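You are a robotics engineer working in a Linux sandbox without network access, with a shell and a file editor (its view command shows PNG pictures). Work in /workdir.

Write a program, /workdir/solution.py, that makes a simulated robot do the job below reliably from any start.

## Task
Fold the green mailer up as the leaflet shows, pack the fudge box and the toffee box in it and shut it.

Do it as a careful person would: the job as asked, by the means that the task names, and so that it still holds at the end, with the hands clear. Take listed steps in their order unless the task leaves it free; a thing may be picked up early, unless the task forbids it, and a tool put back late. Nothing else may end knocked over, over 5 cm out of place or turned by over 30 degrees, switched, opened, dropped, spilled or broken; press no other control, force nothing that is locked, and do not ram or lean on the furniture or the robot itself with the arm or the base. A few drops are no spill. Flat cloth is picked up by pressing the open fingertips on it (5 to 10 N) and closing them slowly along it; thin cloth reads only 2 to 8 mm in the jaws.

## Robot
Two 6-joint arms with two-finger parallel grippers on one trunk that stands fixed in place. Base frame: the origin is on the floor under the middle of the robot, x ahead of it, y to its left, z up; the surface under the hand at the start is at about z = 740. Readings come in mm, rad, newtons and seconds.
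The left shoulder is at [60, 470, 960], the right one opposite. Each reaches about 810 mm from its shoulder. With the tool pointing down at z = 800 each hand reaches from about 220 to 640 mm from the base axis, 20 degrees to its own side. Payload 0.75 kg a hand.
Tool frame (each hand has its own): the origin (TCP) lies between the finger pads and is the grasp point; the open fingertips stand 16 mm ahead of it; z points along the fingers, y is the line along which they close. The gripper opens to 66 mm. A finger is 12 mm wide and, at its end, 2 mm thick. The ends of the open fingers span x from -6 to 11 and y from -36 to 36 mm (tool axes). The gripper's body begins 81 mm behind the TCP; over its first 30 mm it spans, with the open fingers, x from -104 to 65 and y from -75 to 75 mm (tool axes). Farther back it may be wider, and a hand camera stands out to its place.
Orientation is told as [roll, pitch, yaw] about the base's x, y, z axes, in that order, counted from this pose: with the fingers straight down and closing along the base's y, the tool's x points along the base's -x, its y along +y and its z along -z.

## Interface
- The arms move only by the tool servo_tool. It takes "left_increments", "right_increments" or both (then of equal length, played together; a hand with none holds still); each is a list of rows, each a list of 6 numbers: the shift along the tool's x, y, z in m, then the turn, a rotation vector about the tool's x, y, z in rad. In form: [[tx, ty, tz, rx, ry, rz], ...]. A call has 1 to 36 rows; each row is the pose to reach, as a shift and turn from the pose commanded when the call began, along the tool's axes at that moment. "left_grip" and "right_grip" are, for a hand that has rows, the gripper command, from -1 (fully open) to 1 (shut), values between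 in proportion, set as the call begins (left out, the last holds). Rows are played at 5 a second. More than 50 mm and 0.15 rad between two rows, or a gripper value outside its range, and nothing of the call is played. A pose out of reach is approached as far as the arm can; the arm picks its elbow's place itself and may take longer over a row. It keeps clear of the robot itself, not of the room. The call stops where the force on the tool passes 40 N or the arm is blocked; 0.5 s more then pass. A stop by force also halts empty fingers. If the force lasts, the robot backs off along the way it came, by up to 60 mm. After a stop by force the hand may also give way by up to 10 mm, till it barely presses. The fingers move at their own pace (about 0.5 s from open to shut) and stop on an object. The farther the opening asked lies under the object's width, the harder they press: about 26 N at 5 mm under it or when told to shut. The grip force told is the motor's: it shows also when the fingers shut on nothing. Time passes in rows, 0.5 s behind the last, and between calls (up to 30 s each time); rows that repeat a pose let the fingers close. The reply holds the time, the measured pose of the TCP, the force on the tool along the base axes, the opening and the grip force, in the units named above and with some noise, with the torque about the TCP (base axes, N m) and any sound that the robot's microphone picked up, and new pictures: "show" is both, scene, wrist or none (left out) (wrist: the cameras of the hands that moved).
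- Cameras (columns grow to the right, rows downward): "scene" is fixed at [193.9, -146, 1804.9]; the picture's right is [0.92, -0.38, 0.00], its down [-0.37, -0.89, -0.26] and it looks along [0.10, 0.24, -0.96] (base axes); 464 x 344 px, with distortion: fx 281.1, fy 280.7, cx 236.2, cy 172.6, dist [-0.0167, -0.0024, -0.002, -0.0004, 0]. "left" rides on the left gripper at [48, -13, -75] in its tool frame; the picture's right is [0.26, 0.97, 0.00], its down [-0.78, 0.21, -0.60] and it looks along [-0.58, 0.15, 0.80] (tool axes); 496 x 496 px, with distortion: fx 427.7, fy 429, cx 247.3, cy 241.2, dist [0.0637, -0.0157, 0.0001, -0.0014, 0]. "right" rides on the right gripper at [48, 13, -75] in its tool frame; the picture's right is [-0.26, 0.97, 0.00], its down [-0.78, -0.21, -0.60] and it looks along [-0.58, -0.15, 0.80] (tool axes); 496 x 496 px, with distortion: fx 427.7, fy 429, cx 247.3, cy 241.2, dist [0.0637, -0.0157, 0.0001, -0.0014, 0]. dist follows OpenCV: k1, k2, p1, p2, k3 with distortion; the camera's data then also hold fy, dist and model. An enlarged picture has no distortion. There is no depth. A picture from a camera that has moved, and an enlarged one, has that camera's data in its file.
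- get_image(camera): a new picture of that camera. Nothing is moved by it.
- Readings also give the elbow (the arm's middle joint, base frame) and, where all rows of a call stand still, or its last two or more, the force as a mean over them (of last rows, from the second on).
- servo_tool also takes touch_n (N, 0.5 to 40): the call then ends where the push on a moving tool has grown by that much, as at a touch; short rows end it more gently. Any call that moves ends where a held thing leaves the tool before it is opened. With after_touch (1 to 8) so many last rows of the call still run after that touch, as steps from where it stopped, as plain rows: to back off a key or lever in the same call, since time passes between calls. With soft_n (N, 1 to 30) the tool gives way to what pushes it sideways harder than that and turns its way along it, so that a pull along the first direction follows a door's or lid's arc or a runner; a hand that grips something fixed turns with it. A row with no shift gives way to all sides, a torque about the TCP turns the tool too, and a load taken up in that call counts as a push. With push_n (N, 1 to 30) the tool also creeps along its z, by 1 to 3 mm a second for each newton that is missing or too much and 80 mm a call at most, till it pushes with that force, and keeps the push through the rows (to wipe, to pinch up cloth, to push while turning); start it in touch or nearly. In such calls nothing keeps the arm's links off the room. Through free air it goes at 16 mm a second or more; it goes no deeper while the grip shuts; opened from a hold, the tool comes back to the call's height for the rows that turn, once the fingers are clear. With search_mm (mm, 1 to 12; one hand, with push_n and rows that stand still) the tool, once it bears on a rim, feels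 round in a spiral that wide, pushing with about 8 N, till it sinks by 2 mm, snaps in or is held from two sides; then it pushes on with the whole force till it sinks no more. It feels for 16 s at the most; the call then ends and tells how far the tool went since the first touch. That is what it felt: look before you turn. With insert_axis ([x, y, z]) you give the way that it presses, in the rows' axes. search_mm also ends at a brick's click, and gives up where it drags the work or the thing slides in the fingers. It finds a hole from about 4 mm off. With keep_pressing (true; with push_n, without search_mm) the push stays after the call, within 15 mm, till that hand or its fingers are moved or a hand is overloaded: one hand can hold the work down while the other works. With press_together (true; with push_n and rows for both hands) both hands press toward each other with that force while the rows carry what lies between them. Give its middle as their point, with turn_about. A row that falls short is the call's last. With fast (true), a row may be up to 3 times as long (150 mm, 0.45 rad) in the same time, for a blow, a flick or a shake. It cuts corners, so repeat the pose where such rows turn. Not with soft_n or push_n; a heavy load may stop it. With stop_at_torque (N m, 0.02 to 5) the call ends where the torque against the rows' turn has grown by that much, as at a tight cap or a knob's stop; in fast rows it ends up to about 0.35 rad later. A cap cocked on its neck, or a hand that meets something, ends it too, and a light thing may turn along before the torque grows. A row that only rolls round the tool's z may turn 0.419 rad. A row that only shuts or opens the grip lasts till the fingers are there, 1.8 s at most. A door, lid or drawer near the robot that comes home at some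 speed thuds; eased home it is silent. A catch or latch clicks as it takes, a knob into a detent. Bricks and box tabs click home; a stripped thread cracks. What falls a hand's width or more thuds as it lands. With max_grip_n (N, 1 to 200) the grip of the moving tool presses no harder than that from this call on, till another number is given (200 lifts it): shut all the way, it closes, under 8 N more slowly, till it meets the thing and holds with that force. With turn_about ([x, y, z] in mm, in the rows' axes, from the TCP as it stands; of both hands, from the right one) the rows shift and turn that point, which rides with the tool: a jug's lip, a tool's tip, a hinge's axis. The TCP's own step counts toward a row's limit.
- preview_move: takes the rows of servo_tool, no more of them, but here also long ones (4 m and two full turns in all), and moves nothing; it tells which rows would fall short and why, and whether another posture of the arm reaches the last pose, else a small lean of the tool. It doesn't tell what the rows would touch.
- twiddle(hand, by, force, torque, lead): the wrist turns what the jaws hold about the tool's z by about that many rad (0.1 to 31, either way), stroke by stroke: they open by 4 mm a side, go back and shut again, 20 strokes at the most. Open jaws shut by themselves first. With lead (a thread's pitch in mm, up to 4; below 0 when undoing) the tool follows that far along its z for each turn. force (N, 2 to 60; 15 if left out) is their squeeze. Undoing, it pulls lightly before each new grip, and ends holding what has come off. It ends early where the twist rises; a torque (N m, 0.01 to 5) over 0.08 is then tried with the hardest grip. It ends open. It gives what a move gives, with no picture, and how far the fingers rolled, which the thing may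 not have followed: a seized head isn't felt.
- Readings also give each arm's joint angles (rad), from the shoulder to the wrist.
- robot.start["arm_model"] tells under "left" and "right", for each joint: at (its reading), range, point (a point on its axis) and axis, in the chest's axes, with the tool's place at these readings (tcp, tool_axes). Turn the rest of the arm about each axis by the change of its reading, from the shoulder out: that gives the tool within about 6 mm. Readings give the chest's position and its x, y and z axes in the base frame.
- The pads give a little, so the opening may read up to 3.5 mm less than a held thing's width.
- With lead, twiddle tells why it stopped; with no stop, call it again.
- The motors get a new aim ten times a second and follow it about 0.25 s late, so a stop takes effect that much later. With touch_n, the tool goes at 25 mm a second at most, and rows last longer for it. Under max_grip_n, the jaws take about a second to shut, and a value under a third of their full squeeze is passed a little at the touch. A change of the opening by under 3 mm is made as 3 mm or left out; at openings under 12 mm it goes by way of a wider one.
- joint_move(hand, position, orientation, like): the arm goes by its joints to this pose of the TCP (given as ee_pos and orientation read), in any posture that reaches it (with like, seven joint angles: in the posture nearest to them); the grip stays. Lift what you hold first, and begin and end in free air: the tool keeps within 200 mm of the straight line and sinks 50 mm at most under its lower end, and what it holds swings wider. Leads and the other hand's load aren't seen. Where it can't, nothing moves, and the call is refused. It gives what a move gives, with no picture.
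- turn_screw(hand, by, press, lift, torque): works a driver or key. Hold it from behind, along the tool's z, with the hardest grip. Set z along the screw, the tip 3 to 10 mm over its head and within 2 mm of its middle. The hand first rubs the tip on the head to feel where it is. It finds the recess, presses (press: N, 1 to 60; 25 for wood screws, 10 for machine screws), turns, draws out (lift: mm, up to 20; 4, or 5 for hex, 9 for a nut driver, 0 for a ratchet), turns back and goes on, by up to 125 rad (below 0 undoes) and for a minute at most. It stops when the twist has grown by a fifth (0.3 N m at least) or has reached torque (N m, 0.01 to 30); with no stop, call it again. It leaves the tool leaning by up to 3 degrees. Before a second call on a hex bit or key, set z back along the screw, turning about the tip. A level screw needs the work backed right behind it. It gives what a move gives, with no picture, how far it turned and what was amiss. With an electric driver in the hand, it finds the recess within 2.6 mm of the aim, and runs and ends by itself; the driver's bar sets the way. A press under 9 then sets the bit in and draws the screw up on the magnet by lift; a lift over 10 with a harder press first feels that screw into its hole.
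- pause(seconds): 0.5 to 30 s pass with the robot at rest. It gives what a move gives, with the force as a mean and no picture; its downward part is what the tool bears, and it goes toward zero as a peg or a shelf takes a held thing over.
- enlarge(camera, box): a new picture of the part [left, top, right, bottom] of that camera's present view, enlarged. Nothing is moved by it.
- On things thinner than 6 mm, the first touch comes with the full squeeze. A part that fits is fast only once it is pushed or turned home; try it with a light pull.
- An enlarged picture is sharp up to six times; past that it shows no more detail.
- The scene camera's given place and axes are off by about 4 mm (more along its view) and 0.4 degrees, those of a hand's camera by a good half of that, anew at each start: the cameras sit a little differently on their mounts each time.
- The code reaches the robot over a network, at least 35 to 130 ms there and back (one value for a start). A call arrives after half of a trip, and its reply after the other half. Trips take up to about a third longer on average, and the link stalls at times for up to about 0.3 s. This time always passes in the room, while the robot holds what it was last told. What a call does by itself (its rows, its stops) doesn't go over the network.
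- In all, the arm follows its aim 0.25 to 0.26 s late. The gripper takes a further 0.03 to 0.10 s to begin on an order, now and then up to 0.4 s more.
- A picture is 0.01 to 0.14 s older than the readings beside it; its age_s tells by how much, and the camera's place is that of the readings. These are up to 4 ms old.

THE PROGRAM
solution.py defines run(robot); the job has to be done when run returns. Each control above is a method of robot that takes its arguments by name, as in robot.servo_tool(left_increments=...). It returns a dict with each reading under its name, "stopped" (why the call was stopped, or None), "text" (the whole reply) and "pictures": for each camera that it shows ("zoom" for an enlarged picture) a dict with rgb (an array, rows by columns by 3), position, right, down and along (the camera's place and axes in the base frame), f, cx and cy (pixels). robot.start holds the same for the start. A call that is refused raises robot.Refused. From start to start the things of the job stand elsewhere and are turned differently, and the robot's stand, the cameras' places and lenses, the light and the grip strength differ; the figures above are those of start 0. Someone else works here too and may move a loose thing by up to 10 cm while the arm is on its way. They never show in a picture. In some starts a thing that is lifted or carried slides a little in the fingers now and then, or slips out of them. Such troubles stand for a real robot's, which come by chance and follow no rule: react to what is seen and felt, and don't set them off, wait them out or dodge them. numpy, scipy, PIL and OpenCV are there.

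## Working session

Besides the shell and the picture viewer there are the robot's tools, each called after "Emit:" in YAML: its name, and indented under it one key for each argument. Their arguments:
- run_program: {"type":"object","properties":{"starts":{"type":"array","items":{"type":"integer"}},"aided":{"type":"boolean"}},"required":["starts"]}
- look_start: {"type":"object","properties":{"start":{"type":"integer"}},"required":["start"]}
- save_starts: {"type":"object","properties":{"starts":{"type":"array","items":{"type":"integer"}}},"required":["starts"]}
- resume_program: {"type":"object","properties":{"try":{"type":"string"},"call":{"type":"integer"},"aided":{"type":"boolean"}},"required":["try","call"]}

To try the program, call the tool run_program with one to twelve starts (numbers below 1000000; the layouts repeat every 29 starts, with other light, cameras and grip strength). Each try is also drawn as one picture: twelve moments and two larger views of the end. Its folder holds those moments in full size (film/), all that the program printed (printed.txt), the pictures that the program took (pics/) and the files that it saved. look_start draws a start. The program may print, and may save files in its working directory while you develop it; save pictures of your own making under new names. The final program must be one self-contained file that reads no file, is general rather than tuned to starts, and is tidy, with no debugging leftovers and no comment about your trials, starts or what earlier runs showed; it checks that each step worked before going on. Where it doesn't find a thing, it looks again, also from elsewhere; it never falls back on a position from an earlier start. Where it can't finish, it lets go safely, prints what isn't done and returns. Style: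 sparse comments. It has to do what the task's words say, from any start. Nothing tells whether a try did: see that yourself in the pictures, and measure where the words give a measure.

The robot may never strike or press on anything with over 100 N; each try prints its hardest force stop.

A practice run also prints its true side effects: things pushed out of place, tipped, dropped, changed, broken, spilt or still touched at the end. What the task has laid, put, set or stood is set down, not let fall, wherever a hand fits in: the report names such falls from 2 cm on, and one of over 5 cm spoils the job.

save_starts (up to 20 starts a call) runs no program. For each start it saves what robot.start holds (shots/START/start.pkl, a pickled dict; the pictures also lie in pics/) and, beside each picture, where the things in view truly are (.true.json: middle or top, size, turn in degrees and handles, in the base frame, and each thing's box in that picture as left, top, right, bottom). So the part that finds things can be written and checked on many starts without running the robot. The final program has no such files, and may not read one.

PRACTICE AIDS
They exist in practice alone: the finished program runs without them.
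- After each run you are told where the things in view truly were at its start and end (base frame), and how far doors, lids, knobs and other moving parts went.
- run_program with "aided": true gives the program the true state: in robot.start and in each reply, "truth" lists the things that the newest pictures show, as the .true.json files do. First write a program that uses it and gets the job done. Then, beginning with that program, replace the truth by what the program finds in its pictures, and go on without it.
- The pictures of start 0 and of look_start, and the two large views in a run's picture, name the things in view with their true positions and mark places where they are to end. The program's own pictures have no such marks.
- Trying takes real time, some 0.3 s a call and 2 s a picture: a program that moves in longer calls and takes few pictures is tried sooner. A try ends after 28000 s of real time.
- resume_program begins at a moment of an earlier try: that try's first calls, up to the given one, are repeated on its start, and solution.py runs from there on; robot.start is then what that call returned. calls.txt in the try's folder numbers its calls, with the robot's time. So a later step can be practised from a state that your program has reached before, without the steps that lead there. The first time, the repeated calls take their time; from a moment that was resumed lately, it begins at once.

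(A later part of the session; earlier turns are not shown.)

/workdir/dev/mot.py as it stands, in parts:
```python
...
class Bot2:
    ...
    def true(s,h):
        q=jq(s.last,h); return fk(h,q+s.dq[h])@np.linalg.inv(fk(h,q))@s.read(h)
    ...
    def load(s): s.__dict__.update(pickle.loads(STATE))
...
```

```bash
cd /workdir; ls; ls dev runs 2>/dev/null; cat mk.sh lg.sh
```

```text
dev
lg.sh
mk.sh
pics
runs
shots
solution.py
start0
dev:
a1.py
a2.py
a3.py
a4.py
a5.py
a6.py
a7.py
base.py
cam.py
e1.py
e10.py
e2.py
e3.py
e4.py
e5.py
e6.py
e7.py
e8.py
e9.py
flat.py
kin.py
mont.py
mot.py
ortho11.npy

runs:
003_start8
004_start11
005_start11
006_start11
007_start3
008_start3
009_start3
010_start3
011_start3
012_start3
013_start11
013_start16
#!/bin/bash
# mk.sh exp [run call]
cd /workdir; cat dev/base.py dev/kin.py dev/flat.py dev/mot.py dev/$1.py > solution.py
if [ -n "$2" ]; then python3 - $2 $3 >> solution.py <<'P'
import sys,pickle,glob
f=open(glob.glob(f'runs/{sys.argv[1]}_*/states.pkl')[0],'rb'); n=int(sys.argv[2]); best=None
try:
    while 1:
        s=pickle.load(f)
        if s['n']==n: best=s
except EOFError: pass
assert best
print('STATE=',repr(pickle.dumps(best)))
P
fi
#!/bin/bash
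cat $(ls -d /workdir/runs/* | tail -1)/log.txt | cut -c1-${1:-200}
```

```bash
cd /workdir; cat dev/base.py dev/kin.py dev/mot.py
```

```text
import numpy as np, cv2, pickle, time
from scipy.spatial.transform import Rotation as Rot
R0=np.diag([-1.,1,-1])
def rv(v): return Rot.from_rotvec(np.asarray(v,float)).as_matrix()
def vr(R): return Rot.from_matrix(R).as_rotvec()
def Rx(d): return rv([np.radians(d),0,0])
def Ry(d): return rv([0,np.radians(d),0])
def Rz(d): return rv([0,0,np.radians(d)])
def pose(p,R=R0):
    T=np.eye(4); T[:3,:3]=R; T[:3,3]=p; return T
def blend(A,B,s): return pose(A[:3,3]*(1-s)+B[:3,3]*s, A[:3,:3]@rv(vr(A[:3,:3].T@B[:3,:3])*s))
def f1(a): return np.round(np.asarray(a,float),1).tolist()
class Bot:
    def __init__(s,robot,cmd=None):
        s.r=robot; s.last=robot.start; s.log=[]
        s.cmd=cmd or {h:s.read(h) for h in ('left','right')}
    def read(s,h):
        return pose(s.last[h+'_ee_pos'],Rot.from_euler('xyz',s.last[h+'_orientation']).as_matrix()@R0)
    def go(s,left=None,right=None,step=30,turn=0.12,hold=0,lg=None,rg=None,**kw):
        W={h:(w if isinstance(w,list) else [w]) for h,w in (('left',left),('right',right)) if w is not None}
        g={'left':lg,'right':rg}
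        for h in g:
            if g[h] is not None and h not in W: W[h]=[s.cmd[h]]
        n=max(len(w) for w in W.values())
        rows={h:[] for h in W}; cur={h:s.cmd[h] for h in W}
        for i in range(n):
            nx={h:W[h][min(i,len(W[h])-1)] for h in W}
            k=max(1,int(np.ceil(max(max(np.linalg.norm(nx[h][:3,3]-cur[h][:3,3])/step,np.linalg.norm(vr(cur[h][:3,:3].T@nx[h][:3,:3]))/turn) for h in W)-1e-6)))
            for h in W: rows[h]+=[blend(cur[h],nx[h],(j+1)/k) for j in range(k)]
            cur=nx
        for h in W: rows[h]+=[cur[h]]*hold
        N=len(rows[h]); show=kw.pop('show',None)
        for a in range(0,N,36):
            args=dict(kw)
            if show and a+36>=N: args['show']=show
            for h in W:
                I=np.linalg.inv(s.cmd[h])
                args[h+'_increments']=[np.r_[(I@T)[:3,3]/1000,vr((I@T)[:3,:3])].tolist() for T in rows[h][a:a+36]]
                if g[h] is not None: args[h+'_grip']=g[h]
            s.last=s.r.servo_tool(**args)
            for h in W: s.cmd[h]=s.read(h) if s.last['stopped'] else rows[h][min(a+36,N)-1]
            s.log.append((s.last,{h:s.cmd[h].copy() for h in s.cmd}))
            if s.last['stopped']: print('STOP',s.last['stopped']); break
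        return s.last
    def say(s,h,tag=''):
        M=s.read(h); C=s.cmd[h]
        print(tag,h[0],'t',s.last['t'],'p',f1(M[:3,3]),'lag',f1(M[:3,3]-C[:3,3]),f1(np.degrees(vr(M[:3,:3]@C[:3,:3].T))),'F',s.last[h+'_force'],'gap',s.last[h+'_finger_gap'])
    def save(s,name='log.pkl'): pickle.dump(s.log,open(name,'wb'))
SH={'left':np.array([60.,470,960]),'right':np.array([60.,-470,960])}
L1,L2,L3,BEND=305.9,300.0,199.7,0.196
def _r(ax,a):
    c,s=np.cos(a),np.sin(a)
    return np.array([[c,0,s],[0,1,0],[-s,0,c]]) if ax=='y' else np.array([[c,-s,0],[s,c,0],[0,0,1]])
def fk(h,q,full=False):
    sg=-1 if h=='left' else 1
    A=_r('z',sg*q[0]); e=SH[h]+A@_r('y',q[1]+BEND)@[0,0,L1]
    F=A@_r('y',q[1]+q[2]); w=e+F@[0,0,L2]
    R=F@_r('z',sg*q[3])@_r('y',q[4])@_r('z',sg*q[5])
    T=pose(w+R[:,2]*L3,R)
    return (T,e,w) if full else T
def ik(h,T,flip=False):
    sg=-1 if h=='left' else 1
    w=T[:3,3]-T[:3,2]*L3-SH[h]; d=np.linalg.norm(w)
    a=np.arctan2(w[1],w[0]); b=np.arccos(np.clip((d*d-L1*L1-L2*L2)/(2*L1*L2),-1,1))
    t=np.arctan2(np.hypot(w[0],w[1]),w[2])-np.arctan2(L2*np.sin(b),L1+L2*np.cos(b))
    W=(_r('z',a)@_r('y',t+b)).T@T[:3,:3]; f=-1 if flip else 1
    return np.array([sg*a,t-BEND,b+BEND,sg*np.arctan2(f*W[1,2],f*W[0,2]),f*np.arccos(np.clip(W[2,2],-1,1)),sg*np.arctan2(f*W[2,1],-f*W[2,0])])
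def jq(r,h): return np.delete(np.array(r[h+'_joint angles']),2)
def jac(h,q):
    T=fk(h,q); J=np.zeros((6,6))
    for j in range(6):
        U=fk(h,q+1e-5*np.eye(6)[j]); J[:,j]=np.r_[(U[:3,3]-T[:3,3])/1000,vr(U[:3,:3]@T[:3,:3].T)]/1e-5
    return J
def torques(r,h): return jac(h,jq(r,h)).T@np.r_[r[h+'_force'],r[h+'_ft_torque']]
def gravity(h,q):
    def V(q):
        T,e,w=fk(h,q,True); return 9.81e-3*(0.9*e[2]+1.5*w[2]+0.9*(w+T[:3,:3]@[-10,0,75])[2])
    v=V(q); return -np.array([V(q+1e-5*d)-v for d in np.eye(6)])/1e-5
HANDS=('left','right')
SIDE={'left':1,'right':-1}
TIP=np.array([1.5,0,16.])
MID=np.radians([0,.4,-.15,0,.6,0]); HALFB=np.radians([.2,.95,.55,.2,.25,.25])
def at(p,R,pt=TIP): return pose(np.asarray(p,float)-R@pt,R)
def tip(T,pt=TIP): return T[:3,3]+T[:3,:3]@pt
class Bot2:
    def __init__(s,robot):
        s.r=robot; s.last=robot.start; s.out=open('log.txt','w')
        s.dq={h:np.zeros(6) for h in HANDS}; s.dir={h:np.zeros(6) for h in HANDS}
        s.cmd={h:fk(h,jq(s.last,h)-MID) for h in HANDS}
        s.goal={h:s.true(h) for h in HANDS}; s.grip={h:-1 for h in HANDS}; s.n=0
    def log(s,*a): print(*a,file=s.out,flush=True)
    def read(s,h): return pose(s.last[h+'_ee_pos'],Rot.from_euler('xyz',s.last[h+'_orientation']).as_matrix()@R0)
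    def true(s,h):
        q=jq(s.last,h); return fk(h,q+s.dq[h])@np.linalg.inv(fk(h,q))@s.read(h)
    def order(s,h,A,B):
        f=jq(s.last,h)[4]<0; qa,qb=ik(h,A,f),ik(h,B,f)
        s.dir[h]=np.clip(s.dir[h]+((qb-qa+np.pi)%(2*np.pi)-np.pi)/np.radians(.15),-1,1)
        return fk(h,qb-s.dq[h]-MID+HALFB*s.dir[h])@np.linalg.inv(fk(h,qb))@B
    def go(s,left=None,right=None,step=25,turn=0.10,hold=0,lg=None,rg=None,**kw):
        W={h:(w if isinstance(w,list) else [w]) for h,w in (('left',left),('right',right)) if w is not None}
        g={'left':lg,'right':rg}
        for h in g:
            if g[h] is not None:
                s.grip[h]=g[h]
                if h not in W: W[h]=[s.goal[h]]
        rows={h:[] for h in W}; cur={h:s.goal[h] for h in W}; prev={h:s.cmd[h] for h in W}
        def size(A,B,st,tu): return max(np.linalg.norm(B[:3,3]-A[:3,3])/st,np.linalg.norm(vr(A[:3,:3].T@B[:3,:3]))/tu)
        for i in range(max(len(w) for w in W.values())):
            nx={h:W[h][min(i,len(W[h])-1)] for h in W}
            k=max(1,int(np.ceil(max(size(cur[h],nx[h],step,turn) for h in W)-1e-6)))
            for j in range(k):
                C={h:s.order(h,blend(cur[h],nx[h],j/k),blend(cur[h],nx[h],(j+1)/k)) for h in W}
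                m=max(1,int(np.ceil(max(size(prev[h],C[h],49,.148) for h in W))))
                for h in W: rows[h]+=[blend(prev[h],C[h],(a+1)/m) for a in range(m)]
                prev=C
            cur=nx
        for h in W: rows[h]+=[prev[h]]*hold
        N=len(rows[h]); show=kw.pop('show',None)
        for a in range(0,N,36):
            args=dict(kw)
            if show and a+36>=N: args['show']=show
            for h in W:
                I=np.linalg.inv(s.cmd[h])
                args[h+'_increments']=[np.r_[(I@T)[:3,3]/1000,vr((I@T)[:3,:3])].tolist() for T in rows[h][a:a+36]]
                args[h+'_grip']=s.grip[h]
            s.last=s.r.servo_tool(**args); s.n+=1
            for h in W:
                s.cmd[h]=s.read(h) if s.last['stopped'] else rows[h][min(a+36,N)-1]
                s.goal[h]=s.true(h) if s.last['stopped'] else cur[h]
            s.note()
            if s.last['stopped']: break
        return s.last
    def say(s,h,tag='',M=np.eye(4),pt=TIP):
        I=np.linalg.inv(M); T=s.true(h); G=s.goal[h]
        s.log(f'#{s.n}',tag,h[0],'tip',f1(tip(I@T,pt)),'err',f1(tip(I@T,pt)-tip(I@G,pt)),'F',np.round(s.last[h+'_force']).astype(int).tolist(),'gap',s.last[h+'_finger_gap'])
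    def truth(s,tag='',r=None):
        if r is None: r=s.r.get_image(camera='scene'); s.n+=1; s.dump()
        t=r['truth']; t=t['things'] if isinstance(t,dict) else t
        s.T=T={x['name'].replace('green mailer','').strip():x for x in t}
        def a(n): return '%d'%round(T[n]['now']) if n in T else '-'
        m=T.get('')
        if m: s.M=pose(m['centre'],Rz(m['yaw']+90))
        s.log(f'#{s.n}',tag,(m['centre'],m['yaw']+90,m.get('tilt')) if m else '', 'F',a('front wall'),'B',a('back wall'),'lid',a('lid'),'tuck',a('tuck flap'),*[f"| {d[0].upper()}: fe {a(d+' front ear')} be {a(d+' back ear')} w {a(d+' outer wall')},{a(d+' wall top')},{a(d+' inner wall')} wg {a(d+' lid wing')}" for d in HANDS])
    def note(s):
        x=[l for l in s.last['text'].split('\n') if not l.startswith(('t:','left_','right_','chest','left joints','right joints','stops so far'))]
        if x: s.log(f'#{s.n} >>',' / '.join(x)[:260])
        s.dump()
    def dump(s):
        with open('states.pkl','ab') as f: pickle.dump({k:({a:b for a,b in v.items() if a not in('pictures','truth')} if k=='last' else v) for k,v in s.__dict__.items() if k not in('r','out')},f)
    def load(s): s.__dict__.update(pickle.loads(STATE))
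    def sync(s,h):
        T=s.order(h,s.goal[h],s.goal[h]); e=Rot.from_matrix(T[:3,:3]@R0.T).as_euler('xyz')
        s.last=s.r.joint_move(hand=h,position=T[:3,3].tolist(),orientation=e.tolist()); s.cmd[h]=T; s.n+=1; s.note()
```

```bash
cd /workdir; cat dev/flat.py dev/cam.py dev/e9.py dev/mont.py
```

```text
HALF=[(327.3,0),(327.3,72),(325.8,79.7),(321.4,86.1),(315,90.5),(307.3,92),(265.1,92),(265.1,97.5),(257.9,97.5),(236.9,156.4),(192.5,156.4),(177.8,147),(163.6,136.4),(153,126.7),(144.5,116.6),(139.4,106.7),(137.4,97.5),(135,97.5),(135,105.3),(133,105.3),(130.6,142),(117.2,166.9),(73.2,166.9),(69.6,163.4),(69.6,105.3),(67.3,105.3),(67.8,112),(67.8,177.6),(63.7,177.6),(60.7,250.5),(-60.7,250.5),(-63.7,177.6),(-67.8,177.6),(-67.8,112),(-67.3,105.3),(-69.6,105.3),(-69.6,163.4),(-73.2,166.9),(-117.2,166.9),(-130.6,142),(-133,105.3),(-135.3,105.3),(-135.3,11),(-127.5,7.8),(-124.3,0)]
def blank_sdf(k=2):
    m=np.zeros((700*k,700*k),np.uint8)
    def fill(P,c): cv2.fillPoly(m,[np.round(((np.array(P)+[250,350])[:,::-1]*k)*16).astype(np.int32)],c,shift=4)
    fill(HALF+[(u,-v) for u,v in HALF[::-1]],1)
    for a in (1,-1):
        for b in (1,-1): fill([(21.4*a,99.4*b),(48.4*a,99.4*b),(48.4*a,103.6*b),(21.4*a,103.6*b)],0)
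    d=cv2.distanceTransform(1-m,cv2.DIST_L2,0)-cv2.distanceTransform(m,cv2.DIST_L2,0)
    return (d-0.5*np.sign(d)+0.5)/k
def rays(p,uv):
    uv=np.asarray(uv,float).reshape(-1,2)
    K=np.array([[p['f'],0,p['cx']],[0,p.get('fy',p['f']),p['cy']],[0,0,1]])
    xy=cv2.undistortPoints(uv[:,None],K,np.asarray(p.get('dist',np.zeros(5)),float))[:,0]
    return np.c_[xy,np.ones(len(xy))]
def camT(p):
    U,_,V=np.linalg.svd(np.stack([p['right'],p['down'],p['along']],1)); return pose(p['position'],U@V)
from scipy.ndimage import map_coordinates
from scipy.optimize import least_squares
SDF=blank_sdf()
def edge_rays(p,most=500):
    im=cv2.GaussianBlur(p['rgb'],(0,0),0.8).astype(float); s=im.sum(2)+20
    g=(im[...,1]-im[...,0])/s; G=(g>0.04).astype(np.uint8)
    wood=((im[...,0]-im[...,2])/s>0.05)&(g<0)
    e=(G>0)&(cv2.erode(G,np.ones((3,3)))==0)&(cv2.dilate(wood.astype(np.uint8),np.ones((5,5)))>0)
    y,x=np.nonzero(e); k=max(1,len(x)//most)
    return rays(p,np.c_[x,y][::k])
def flat_res(C,r,sc):
    d=r@C[:3,:3].T; P=C[:3,3]+d*((2.2-C[2,3])/d[:,2])[:,None]
    f=map_coordinates(SDF,[(P[:,0]+250)*2,(P[:,1]+350)*2],order=1,mode='nearest')+0.3
    return np.sign(f)*np.sqrt(np.log1p((f/sc)**2))*sc
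def calibrate(b,M,poses):
    for h in HANDS:
        S=np.diag([1,SIDE[h],1,1.]); V=[]
        for T in poses:
            r=b.go(**{h:M@S@T@S},step=40,turn=.13,hold=1,show='wrist'); p=r['pictures'][h]; q=jq(r,h)
            V.append((q,np.linalg.inv(fk(h,q))@camT(p),edge_rays(p)))
        I=np.linalg.inv(M)
        def res(z,sc): return np.concatenate([flat_res(I@fk(h,q+np.radians(z))@X,e,sc) for q,X,e in V]+[z/[.7,.7,1,1.5,1.5,4]*sc*.5])
        z=np.zeros(6)
        for sc in (15,6,2,1): o=least_squares(res,z,args=(sc,)); z=o.x
        b.dq[h]=np.radians(z); b.log('cal',h,f1(z),round(np.median(np.abs(o.fun)),2)); b.goal[h]=b.true(h)
        b.go(**{h:pose([350,SIDE[h]*330,930])},step=40,turn=.13)
import numpy as np, cv2, json, pickle
def proj(p, P):
    P=np.asarray(P,float); d=P-np.asarray(p['position'])
    z=d@np.asarray(p['along']); x=d@np.asarray(p['right'])/z; y=d@np.asarray(p['down'])/z
    if 'dist' in p:
        k1,k2,p1,p2,k3=p['dist']; r2=x*x+y*y; s=1+k1*r2+k2*r2*r2+k3*r2**3
        x,y=x*s+2*p1*x*y+p2*(r2+2*x*x), y*s+p1*(r2+2*y*y)+2*p2*x*y
    return np.stack([p['f']*x+p['cx'],p.get('fy',p['f'])*y+p['cy']],-1)
def ortho(p,z,xr=(0,900),yr=(-700,700),s=2.0):
    X,Y=np.meshgrid(np.arange(xr[1],xr[0],-s),np.arange(yr[1],yr[0],-s),indexing='ij')
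    uv=proj(p,np.stack([X,Y,np.full_like(X,z)],-1)).astype(np.float32)
    return cv2.remap(p['rgb'],uv[...,0],uv[...,1],cv2.INTER_CUBIC)
def load(path):
    p=json.load(open(path.replace('.png','.json'))); p['rgb']=cv2.imread(path)[...,::-1].copy()
    for k in ('position','right','down','along'): p[k]=np.array(p[k])
    return p
def start(i): return pickle.load(open(f'/workdir/shots/{i}/start.pkl','rb'))
def run(robot):
    b=Bot2(robot); b.load()
    M=pose([278,-124,740],Rz(-10))
    b.sync('left')
    def Q(a,r,t=0,off=0):
        c,s=np.cos(np.radians(a)),np.sin(np.radians(a))
        return M@at([100,105+r*c+off*s,1.3+r*s-off*c],Rx(-t)@R0)
    b.go([Q(20,90),Q(0,72,0,-5)],step=15); b.say('left','',M)
    b.go(b.goal['left'],hold=6,push_n=3); b.say('left','pushed',M)
    b.go(M@pose([0,-13,0],np.eye(3))@np.linalg.inv(M)@b.goal['left'],step=3,push_n=3); b.say('left','slid',M)
    b.goal['left']=Q(0,59); b.cmd['left']=b.cmd['left']
    b.go([Q(a,59) for a in range(5,50,5)],step=4); b.say('left','arc',M); b.truth()
    b.go([Q(45,75),Q(20,95)],step=10); b.truth('free')
    b.sync('left')
    for a in (60,90,110,130,150,170):
        t=lambda x:np.interp(x,[0,90,170],[45,45,5])
        b.go([Q(3,80,45),Q(5,48,45)]+[Q(x,48,t(x),2) for x in list(range(20,a,15))+[a]],step=12); b.truth(f'push {a}')
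        b.go([Q(x,48,t(x),2) for x in range(a,19,-15)]+[Q(5,48,45),Q(3,90,45)],step=20); b.truth('free')
import sys,glob,cv2,numpy as np
# mont.py run pattern cols scale [crop x0,y0,x1,y1] [sel a:b:c]
run,pat,cols,sc=sys.argv[1],sys.argv[2],int(sys.argv[3]),float(sys.argv[4])
d=sorted(glob.glob(f'/workdir/runs/{run}*'))[-1]
fs=sorted(f for p in pat.split(',') for f in glob.glob(f'{d}/pics/*{p}.png'))
if len(sys.argv)>6:
    a=sys.argv[6]
    fs=fs[slice(*[int(x) if x else None for x in a.split(':')])] if ':' in a else [fs[int(x)] for x in a.split(',')]
ims=[]
for f in fs:
    im=cv2.imread(f)
    if len(sys.argv)>5 and sys.argv[5]!='-':
        x0,y0,x1,y1=map(int,sys.argv[5].split(',')); im=im[y0:y1,x0:x1]
    im=np.clip(255*(im/255)**.75,0,255).astype(np.uint8)
    im=cv2.resize(im,None,fx=sc,fy=sc,interpolation=cv2.INTER_CUBIC if sc>1 else cv2.INTER_AREA)
    if ims and im.shape!=ims[0].shape: im=cv2.resize(im,ims[0].shape[1::-1],interpolation=cv2.INTER_AREA)
    cv2.putText(im,f.split('/')[-1][:-4],(3,14),0,.5,(0,255,255),1); ims.append(im)
while len(ims)%cols: ims.append(ims[0]*0)
cv2.imwrite('/workdir/pics/z.png',np.vstack([np.hstack(ims[i:i+cols]) for i in range(0,len(ims),cols)]))
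```

View /workdir/start0/pics/000_scene.png

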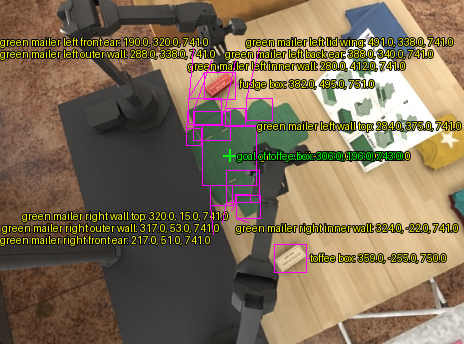

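```bash
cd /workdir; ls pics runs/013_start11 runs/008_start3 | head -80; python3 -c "
import json;t=json.load(open('shots/0/pics/000_scene.true.json'));t=t['things'] if isinstance(t,dict) else t
for x in t: print(x)"
```

```text
pics:
leaf.png
m0.png
m1.png
m2.png
o0.png
o1.png
w.png
z.png

runs/008_start3:
calls.txt
film
film.png
log.txt
pics
printed.txt
solution.py
states.pkl

runs/013_start11:
calls.txt
film
film.png
log.pkl
pics
printed.txt
solution.py
start.pkl
{'name': 'green mailer', 'centre': [302.0, 195.0, 741.0], 'size': [216.0, 133.0, 3.0], 'yaw': -84.0, 'tilt': 0, 'foot_top_z': [740.0, 743.0], 'box': [202, 125, 256, 185]}
{'name': 'fudge box', 'centre': [382.0, 495.0, 751.0], 'size': [120.0, 52.0, 22.0], 'yaw': 18.0, 'tilt': 0, 'foot_top_z': [740.0, 762.0], 'box': [204, 72, 235, 99]}
{'name': 'green mailer inside', 'top': [306.0, 196.0, 743.0], 'size': [172.0, 106.0], 'yaw': -84.0}
{'name': 'toffee box', 'centre': [359.0, -255.0, 750.0], 'size': [105.0, 48.0, 20.0], 'yaw': -170.0, 'tilt': 0, 'foot_top_z': [740.0, 760.0], 'box': [274, 244, 306, 272]}
{'name': 'green mailer left inner wall', 'centre': [280.0, 412.0, 741.0], 'handles': [[278.0, 439.0, 741.0]], 'moves': 'turns', 'axis': [0.99, 0.1, 0.0], 'pivot': [284.0, 379.0, 741.0], 'now': 0.0, 'shut_open': [90.0, 0.0], 'box': [188, 98, 221, 124]}
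{'name': 'green mailer right wall top', 'centre': [320.0, 15.0, 741.0], 'moves': 'turns', 'axis': [-0.99, -0.1, 0.0], 'pivot': [320.0, 19.0, 741.0], 'now': 0.0, 'shut_open': [90.0, 0.0], 'box': [235, 194, 250, 202]}
{'name': 'green mailer right inner wall', 'centre': [324.0, -22.0, 741.0], 'handles': [[327.0, -48.0, 741.0]], 'moves': 'turns', 'axis': [-0.99, -0.1, 0.0], 'pivot': [321.0, 12.0, 741.0], 'now': 0.0, 'shut_open': [90.0, 0.0], 'box': [236, 195, 260, 218]}
{'name': 'green mailer left wall top', 'centre': [284.0, 375.0, 741.0], 'moves': 'turns', 'axis': [0.99, 0.1, 0.0], 'pivot': [285.0, 372.0, 741.0], 'now': 0.0, 'shut_open': [90.0, 0.0], 'box': [194, 111, 222, 125]}
{'name': 'green mailer right outer wall', 'centre': [317.0, 53.0, 741.0], 'moves': 'turns', 'axis': [-0.99, -0.1, 0.0], 'pivot': [313.0, 88.0, 741.0], 'now': 0.0, 'shut_open': [90.0, 0.0], 'box': [226, 170, 259, 202]}
{'name': 'green mailer left back ear', 'centre': [388.0, 340.0, 741.0], 'handles': [[382.0, 364.0, 741.0]], 'moves': 'turns', 'axis': [0.99, 0.1, 0.0], 'pivot': [393.0, 310.0, 741.0], 'now': 0.0, 'shut_open': [90.0, 0.0], 'box': [225, 108, 245, 126]}
{'name': 'green mailer right back ear', 'centre': [415.0, 71.0, 741.0], 'handles': [[414.0, 46.0, 741.0]], 'moves': 'turns', 'axis': [-0.99, -0.1, 0.0], 'pivot': [414.0, 101.0, 741.0], 'now': 0.0, 'shut_open': [90.0, 0.0]}
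{'name': 'green mailer left outer wall', 'centre': [288.0, 338.0, 741.0], 'moves': 'turns', 'axis': [0.99, 0.1, 0.0], 'pivot': [291.0, 303.0, 741.0], 'now': 0.0, 'shut_open': [90.0, 0.0], 'box': [193, 111, 230, 140]}
{'name': 'green mailer right front ear', 'centre': [217.0, 51.0, 741.0], 'handles': [[223.0, 27.0, 741.0]], 'moves': 'turns', 'axis': [-0.99, -0.1, 0.0], 'pivot': [212.0, 81.0, 741.0], 'now': -0.0, 'shut_open': [90.0, 0.0], 'box': [210, 185, 232, 205]}
{'name': 'green mailer left lid wing', 'centre': [491.0, 338.0, 741.0], 'handles': [[502.0, 365.0, 741.0]], 'moves': 'turns', 'axis': [0.99, 0.1, 0.0], 'pivot': [490.0, 312.0, 741.0], 'now': 0.0, 'shut_open': [90.0, 0.0], 'box': [246, 98, 272, 120]}
{'name': 'green mailer right lid wing', 'centre': [515.0, 93.0, 741.0], 'handles': [[531.0, 69.0, 741.0]], 'moves': 'turns', 'axis': [-0.99, -0.1, 0.0], 'pivot': [510.0, 119.0, 741.0], 'now': 0.0, 'shut_open': [90.0, 0.0]}
{'name': 'green mailer left front ear', 'centre': [190.0, 320.0, 741.0], 'handles': [[191.0, 344.0, 741.0]], 'moves': 'turns', 'axis': [0.99, 0.1, 0.0], 'pivot': [191.0, 290.0, 741.0], 'now': -0.0, 'shut_open': [90.0, 0.0], 'box': [186, 128, 201, 145]}
```

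View /workdir/pics/leaf.png

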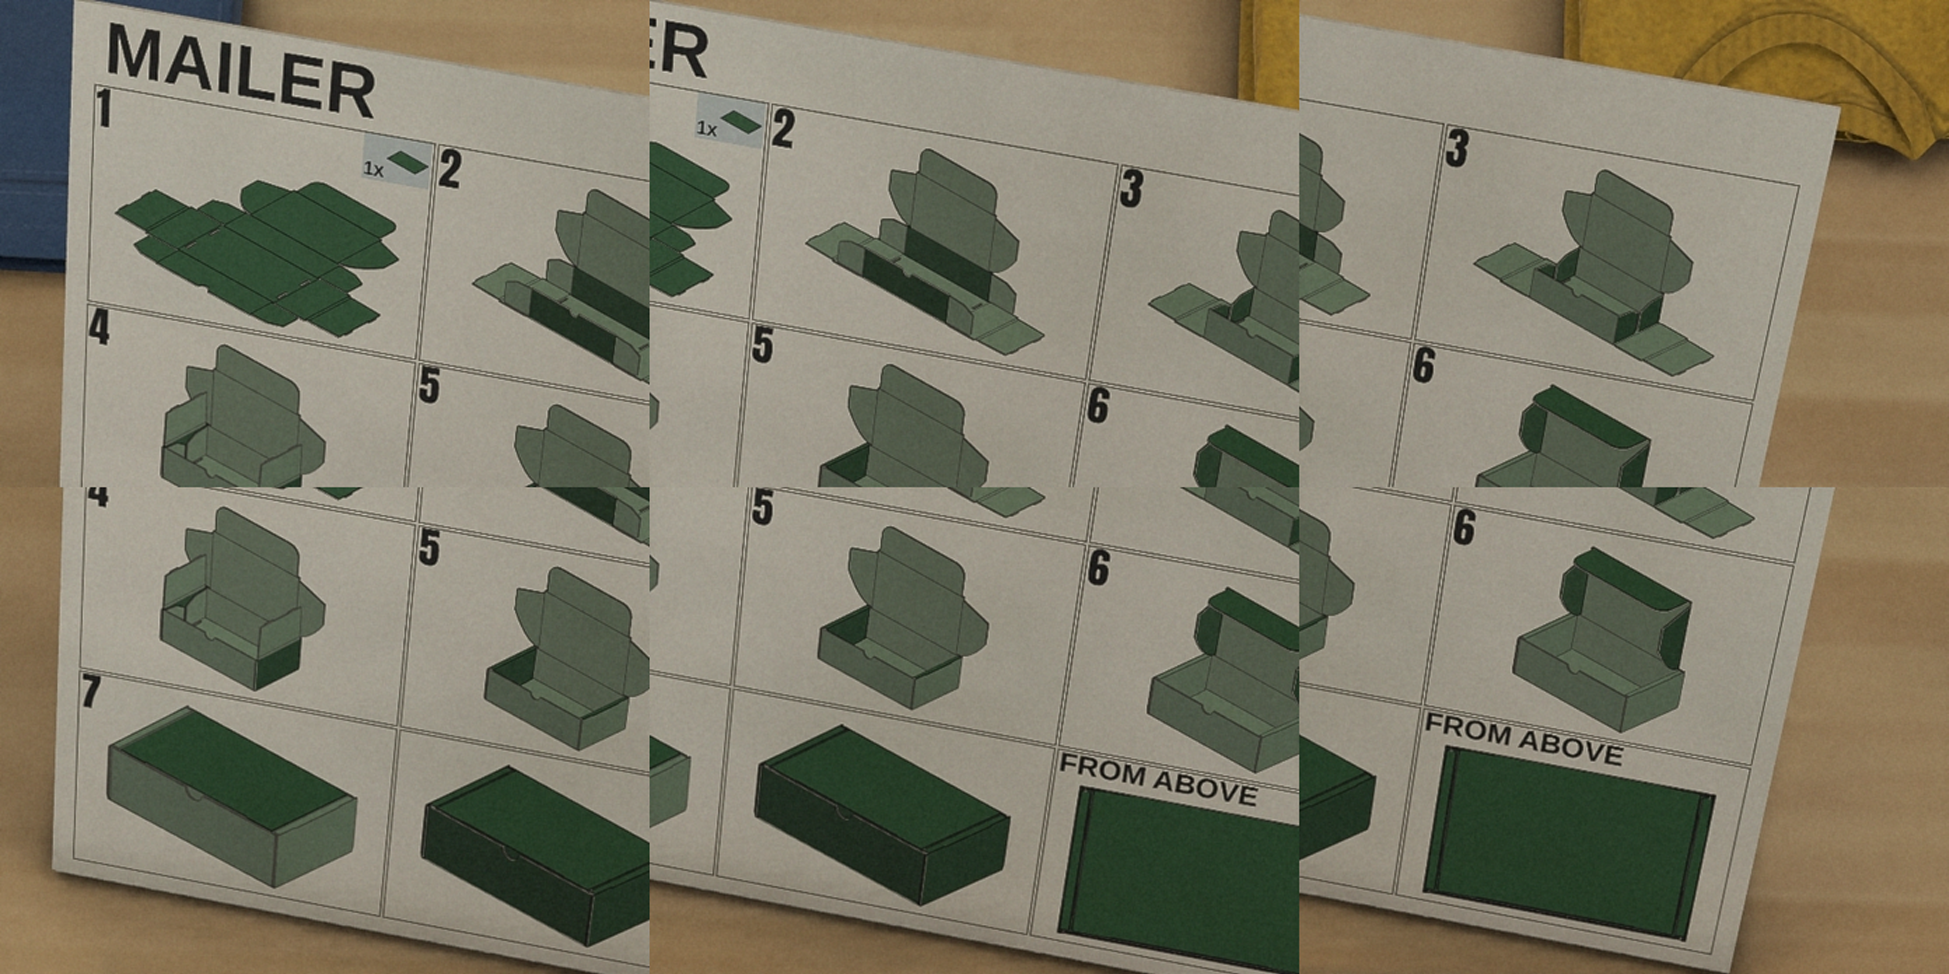

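```bash
cd /workdir; cat dev/a7.py dev/e10.py; cat runs/008_start3/calls.txt | head -30 | cut -c1-150; cat runs/008_start3/printed.txt | tail -30 | cut -c1-250
```

```text
exec(open('dev/base.py').read()); exec(open('dev/kin.py').read()); exec(open('dev/flat.py').read())
np.set_printoptions(precision=2,suppress=True,linewidth=200)
def sdfres(C,r):
    d=r@C[:3,:3].T; P=C[:3,3]+d*((2.2-C[2,3])/d[:,2])[:,None]
    return map_coordinates(SDF,[(P[:,0]+250)*2,(P[:,1]+350)*2],order=1,mode='nearest')
for run,M in (('013_start11',pose([289,27,740],Rz(-4))),('013_start16',pose([292,-4,740],Rz(4)))):
  log=pickle.load(open(f'runs/{run}/log.pkl','rb')); I=np.linalg.inv(M)
  for h in ('left','right'):
    V=[]
    for k,(r,c) in enumerate(log):
        if h in r['pictures']:
            p=r['pictures'][h]; q=jq(r,h); Tr=pose(r[h+'_ee_pos'],Rot.from_euler('xyz',r[h+'_orientation']).as_matrix()@R0)
            e=edge_rays(p,200)
            if len(e)>50: V.append((q,np.linalg.inv(fk(h,q))@Tr,np.linalg.inv(Tr)@camT(p),e,gravity(h,q),np.clip(np.degrees(q-jq(log[k-1][0],h))/.3,-1,1)))
    def tool(z,v):
        q,F,X,e,g,d=v
        return I@fk(h,q+np.radians(z[:6]+z[12:18]*(g-[0,11,5.5,0,0,0])*[0,.1,.1,2,2,0]+z[18:24]*d+z[24:30]*np.tanh(g/.05)*[0,0,0,1,1,1]))@F
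    def cam(z,v): return tool(z,v)@v[2]@pose(z[6:9],rv(np.radians(z[9:12])))
    sig=np.r_[1,1,1,2,2,4, 2,2,2,.3,.3,.3, [1]*6,[1]*6,[1]*6]
    z=np.zeros(30)
    for name,idx in (('off',range(6)),('mount',range(12)),('sag',range(18)),('dir',range(24)),('gsign',range(30))):
        idx=list(idx)
        def res(x,sc):
            y=z.copy(); y[idx]=x; f=np.concatenate([sdfres(cam(y,v),v[3]) for v in V])+.3
            return np.r_[np.sign(f)*np.sqrt(np.log1p((f/sc)**2))*sc,y/sig*sc]
        for sc in ((12,4,1.5) if name=='off' else (1.5,)): o=least_squares(res,z[idx],args=(sc,),max_nfev=12); z[idx]=o.x
        E=[]
        for v in V:
            T=tool(z,v); X=np.linalg.inv(T)@cam(z,v)
            def r2(x):
                f=sdfres(pose(T[:3,3]+x[:3],rv(np.radians(x[3:]))@T[:3,:3])@X,v[3])+.3
                return np.r_[np.sign(f)*np.sqrt(np.log1p(f**2)),x/[2,2,2,.4,.4,.4]]
            E.append(least_squares(r2,np.zeros(6),max_nfev=10).x)
        print(run[4:],h[0],name,'med %.2f'%np.median(np.abs(o.fun)),'local rms',np.sqrt(np.mean(np.square(E),0)))
    print(z.reshape(5,6))
def run(robot):
    b=Bot(robot); rng=np.random.default_rng(1); S=np.diag([1,-1,1,1.])
    print(robot.preview_move(left_increments=[[0,0,0,0,0,0]])['text'][:300])
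    b.go(pose([350,250,950]),pose([350,-250,950]),step=40)
    for i in range(22):
        while 1:
            R=Rz(rng.uniform(-25,25))@Rx(-rng.uniform(0,50))@Ry(rng.uniform(-10,25))@Rz(rng.choice([0,0,0,90,90,-90])*(i%3==0))@R0
            p=np.array([rng.uniform(290,420),rng.uniform(105,230),rng.uniform(830,900)])
            q=ik('left',pose(p,R))
            if q[4]>.35 and q[2]>.6 and q[1]<1.1: break
        for k in range(3):
            T=pose(p+(rng.normal(size=3)*14 if k else 0),rv(rng.normal(size=3)*.05*(k>0))@R)
            b.go(T,S@T@S,step=40 if k==0 else 8,turn=.14,show='wrist' if k==2 else None)
    pickle.dump(robot.start,open('start.pkl','wb'))
    b.save()
1 2.2 s servo_tool
2 4.8 s servo_tool
3 6.6 s servo_tool
4 9.6 s servo_tool
5 12.7 s servo_tool
6 14.3 s servo_tool
7 16.1 s servo_tool
8 19.0 s servo_tool
9 22.5 s servo_tool
10 23.3 s joint_move
11 24.1 s joint_move
12 26.9 s servo_tool
13 28.1 s servo_tool
14 30.1 s servo_tool
15 31.1 s servo_tool
16 32.5 s servo_tool
17 34.0 s servo_tool
18 35.0 s servo_tool
19 36.0 s servo_tool
20 36.9 s servo_tool
21 37.0 s get_image
22 38.2 s servo_tool
23 38.2 s get_image
24 39.6 s servo_tool
25 39.7 s get_image
26 40.7 s servo_tool
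27 40.7 s get_image
28 42.7 s servo_tool
29 45.0 s servo_tool
30 46.1 s servo_tool
```

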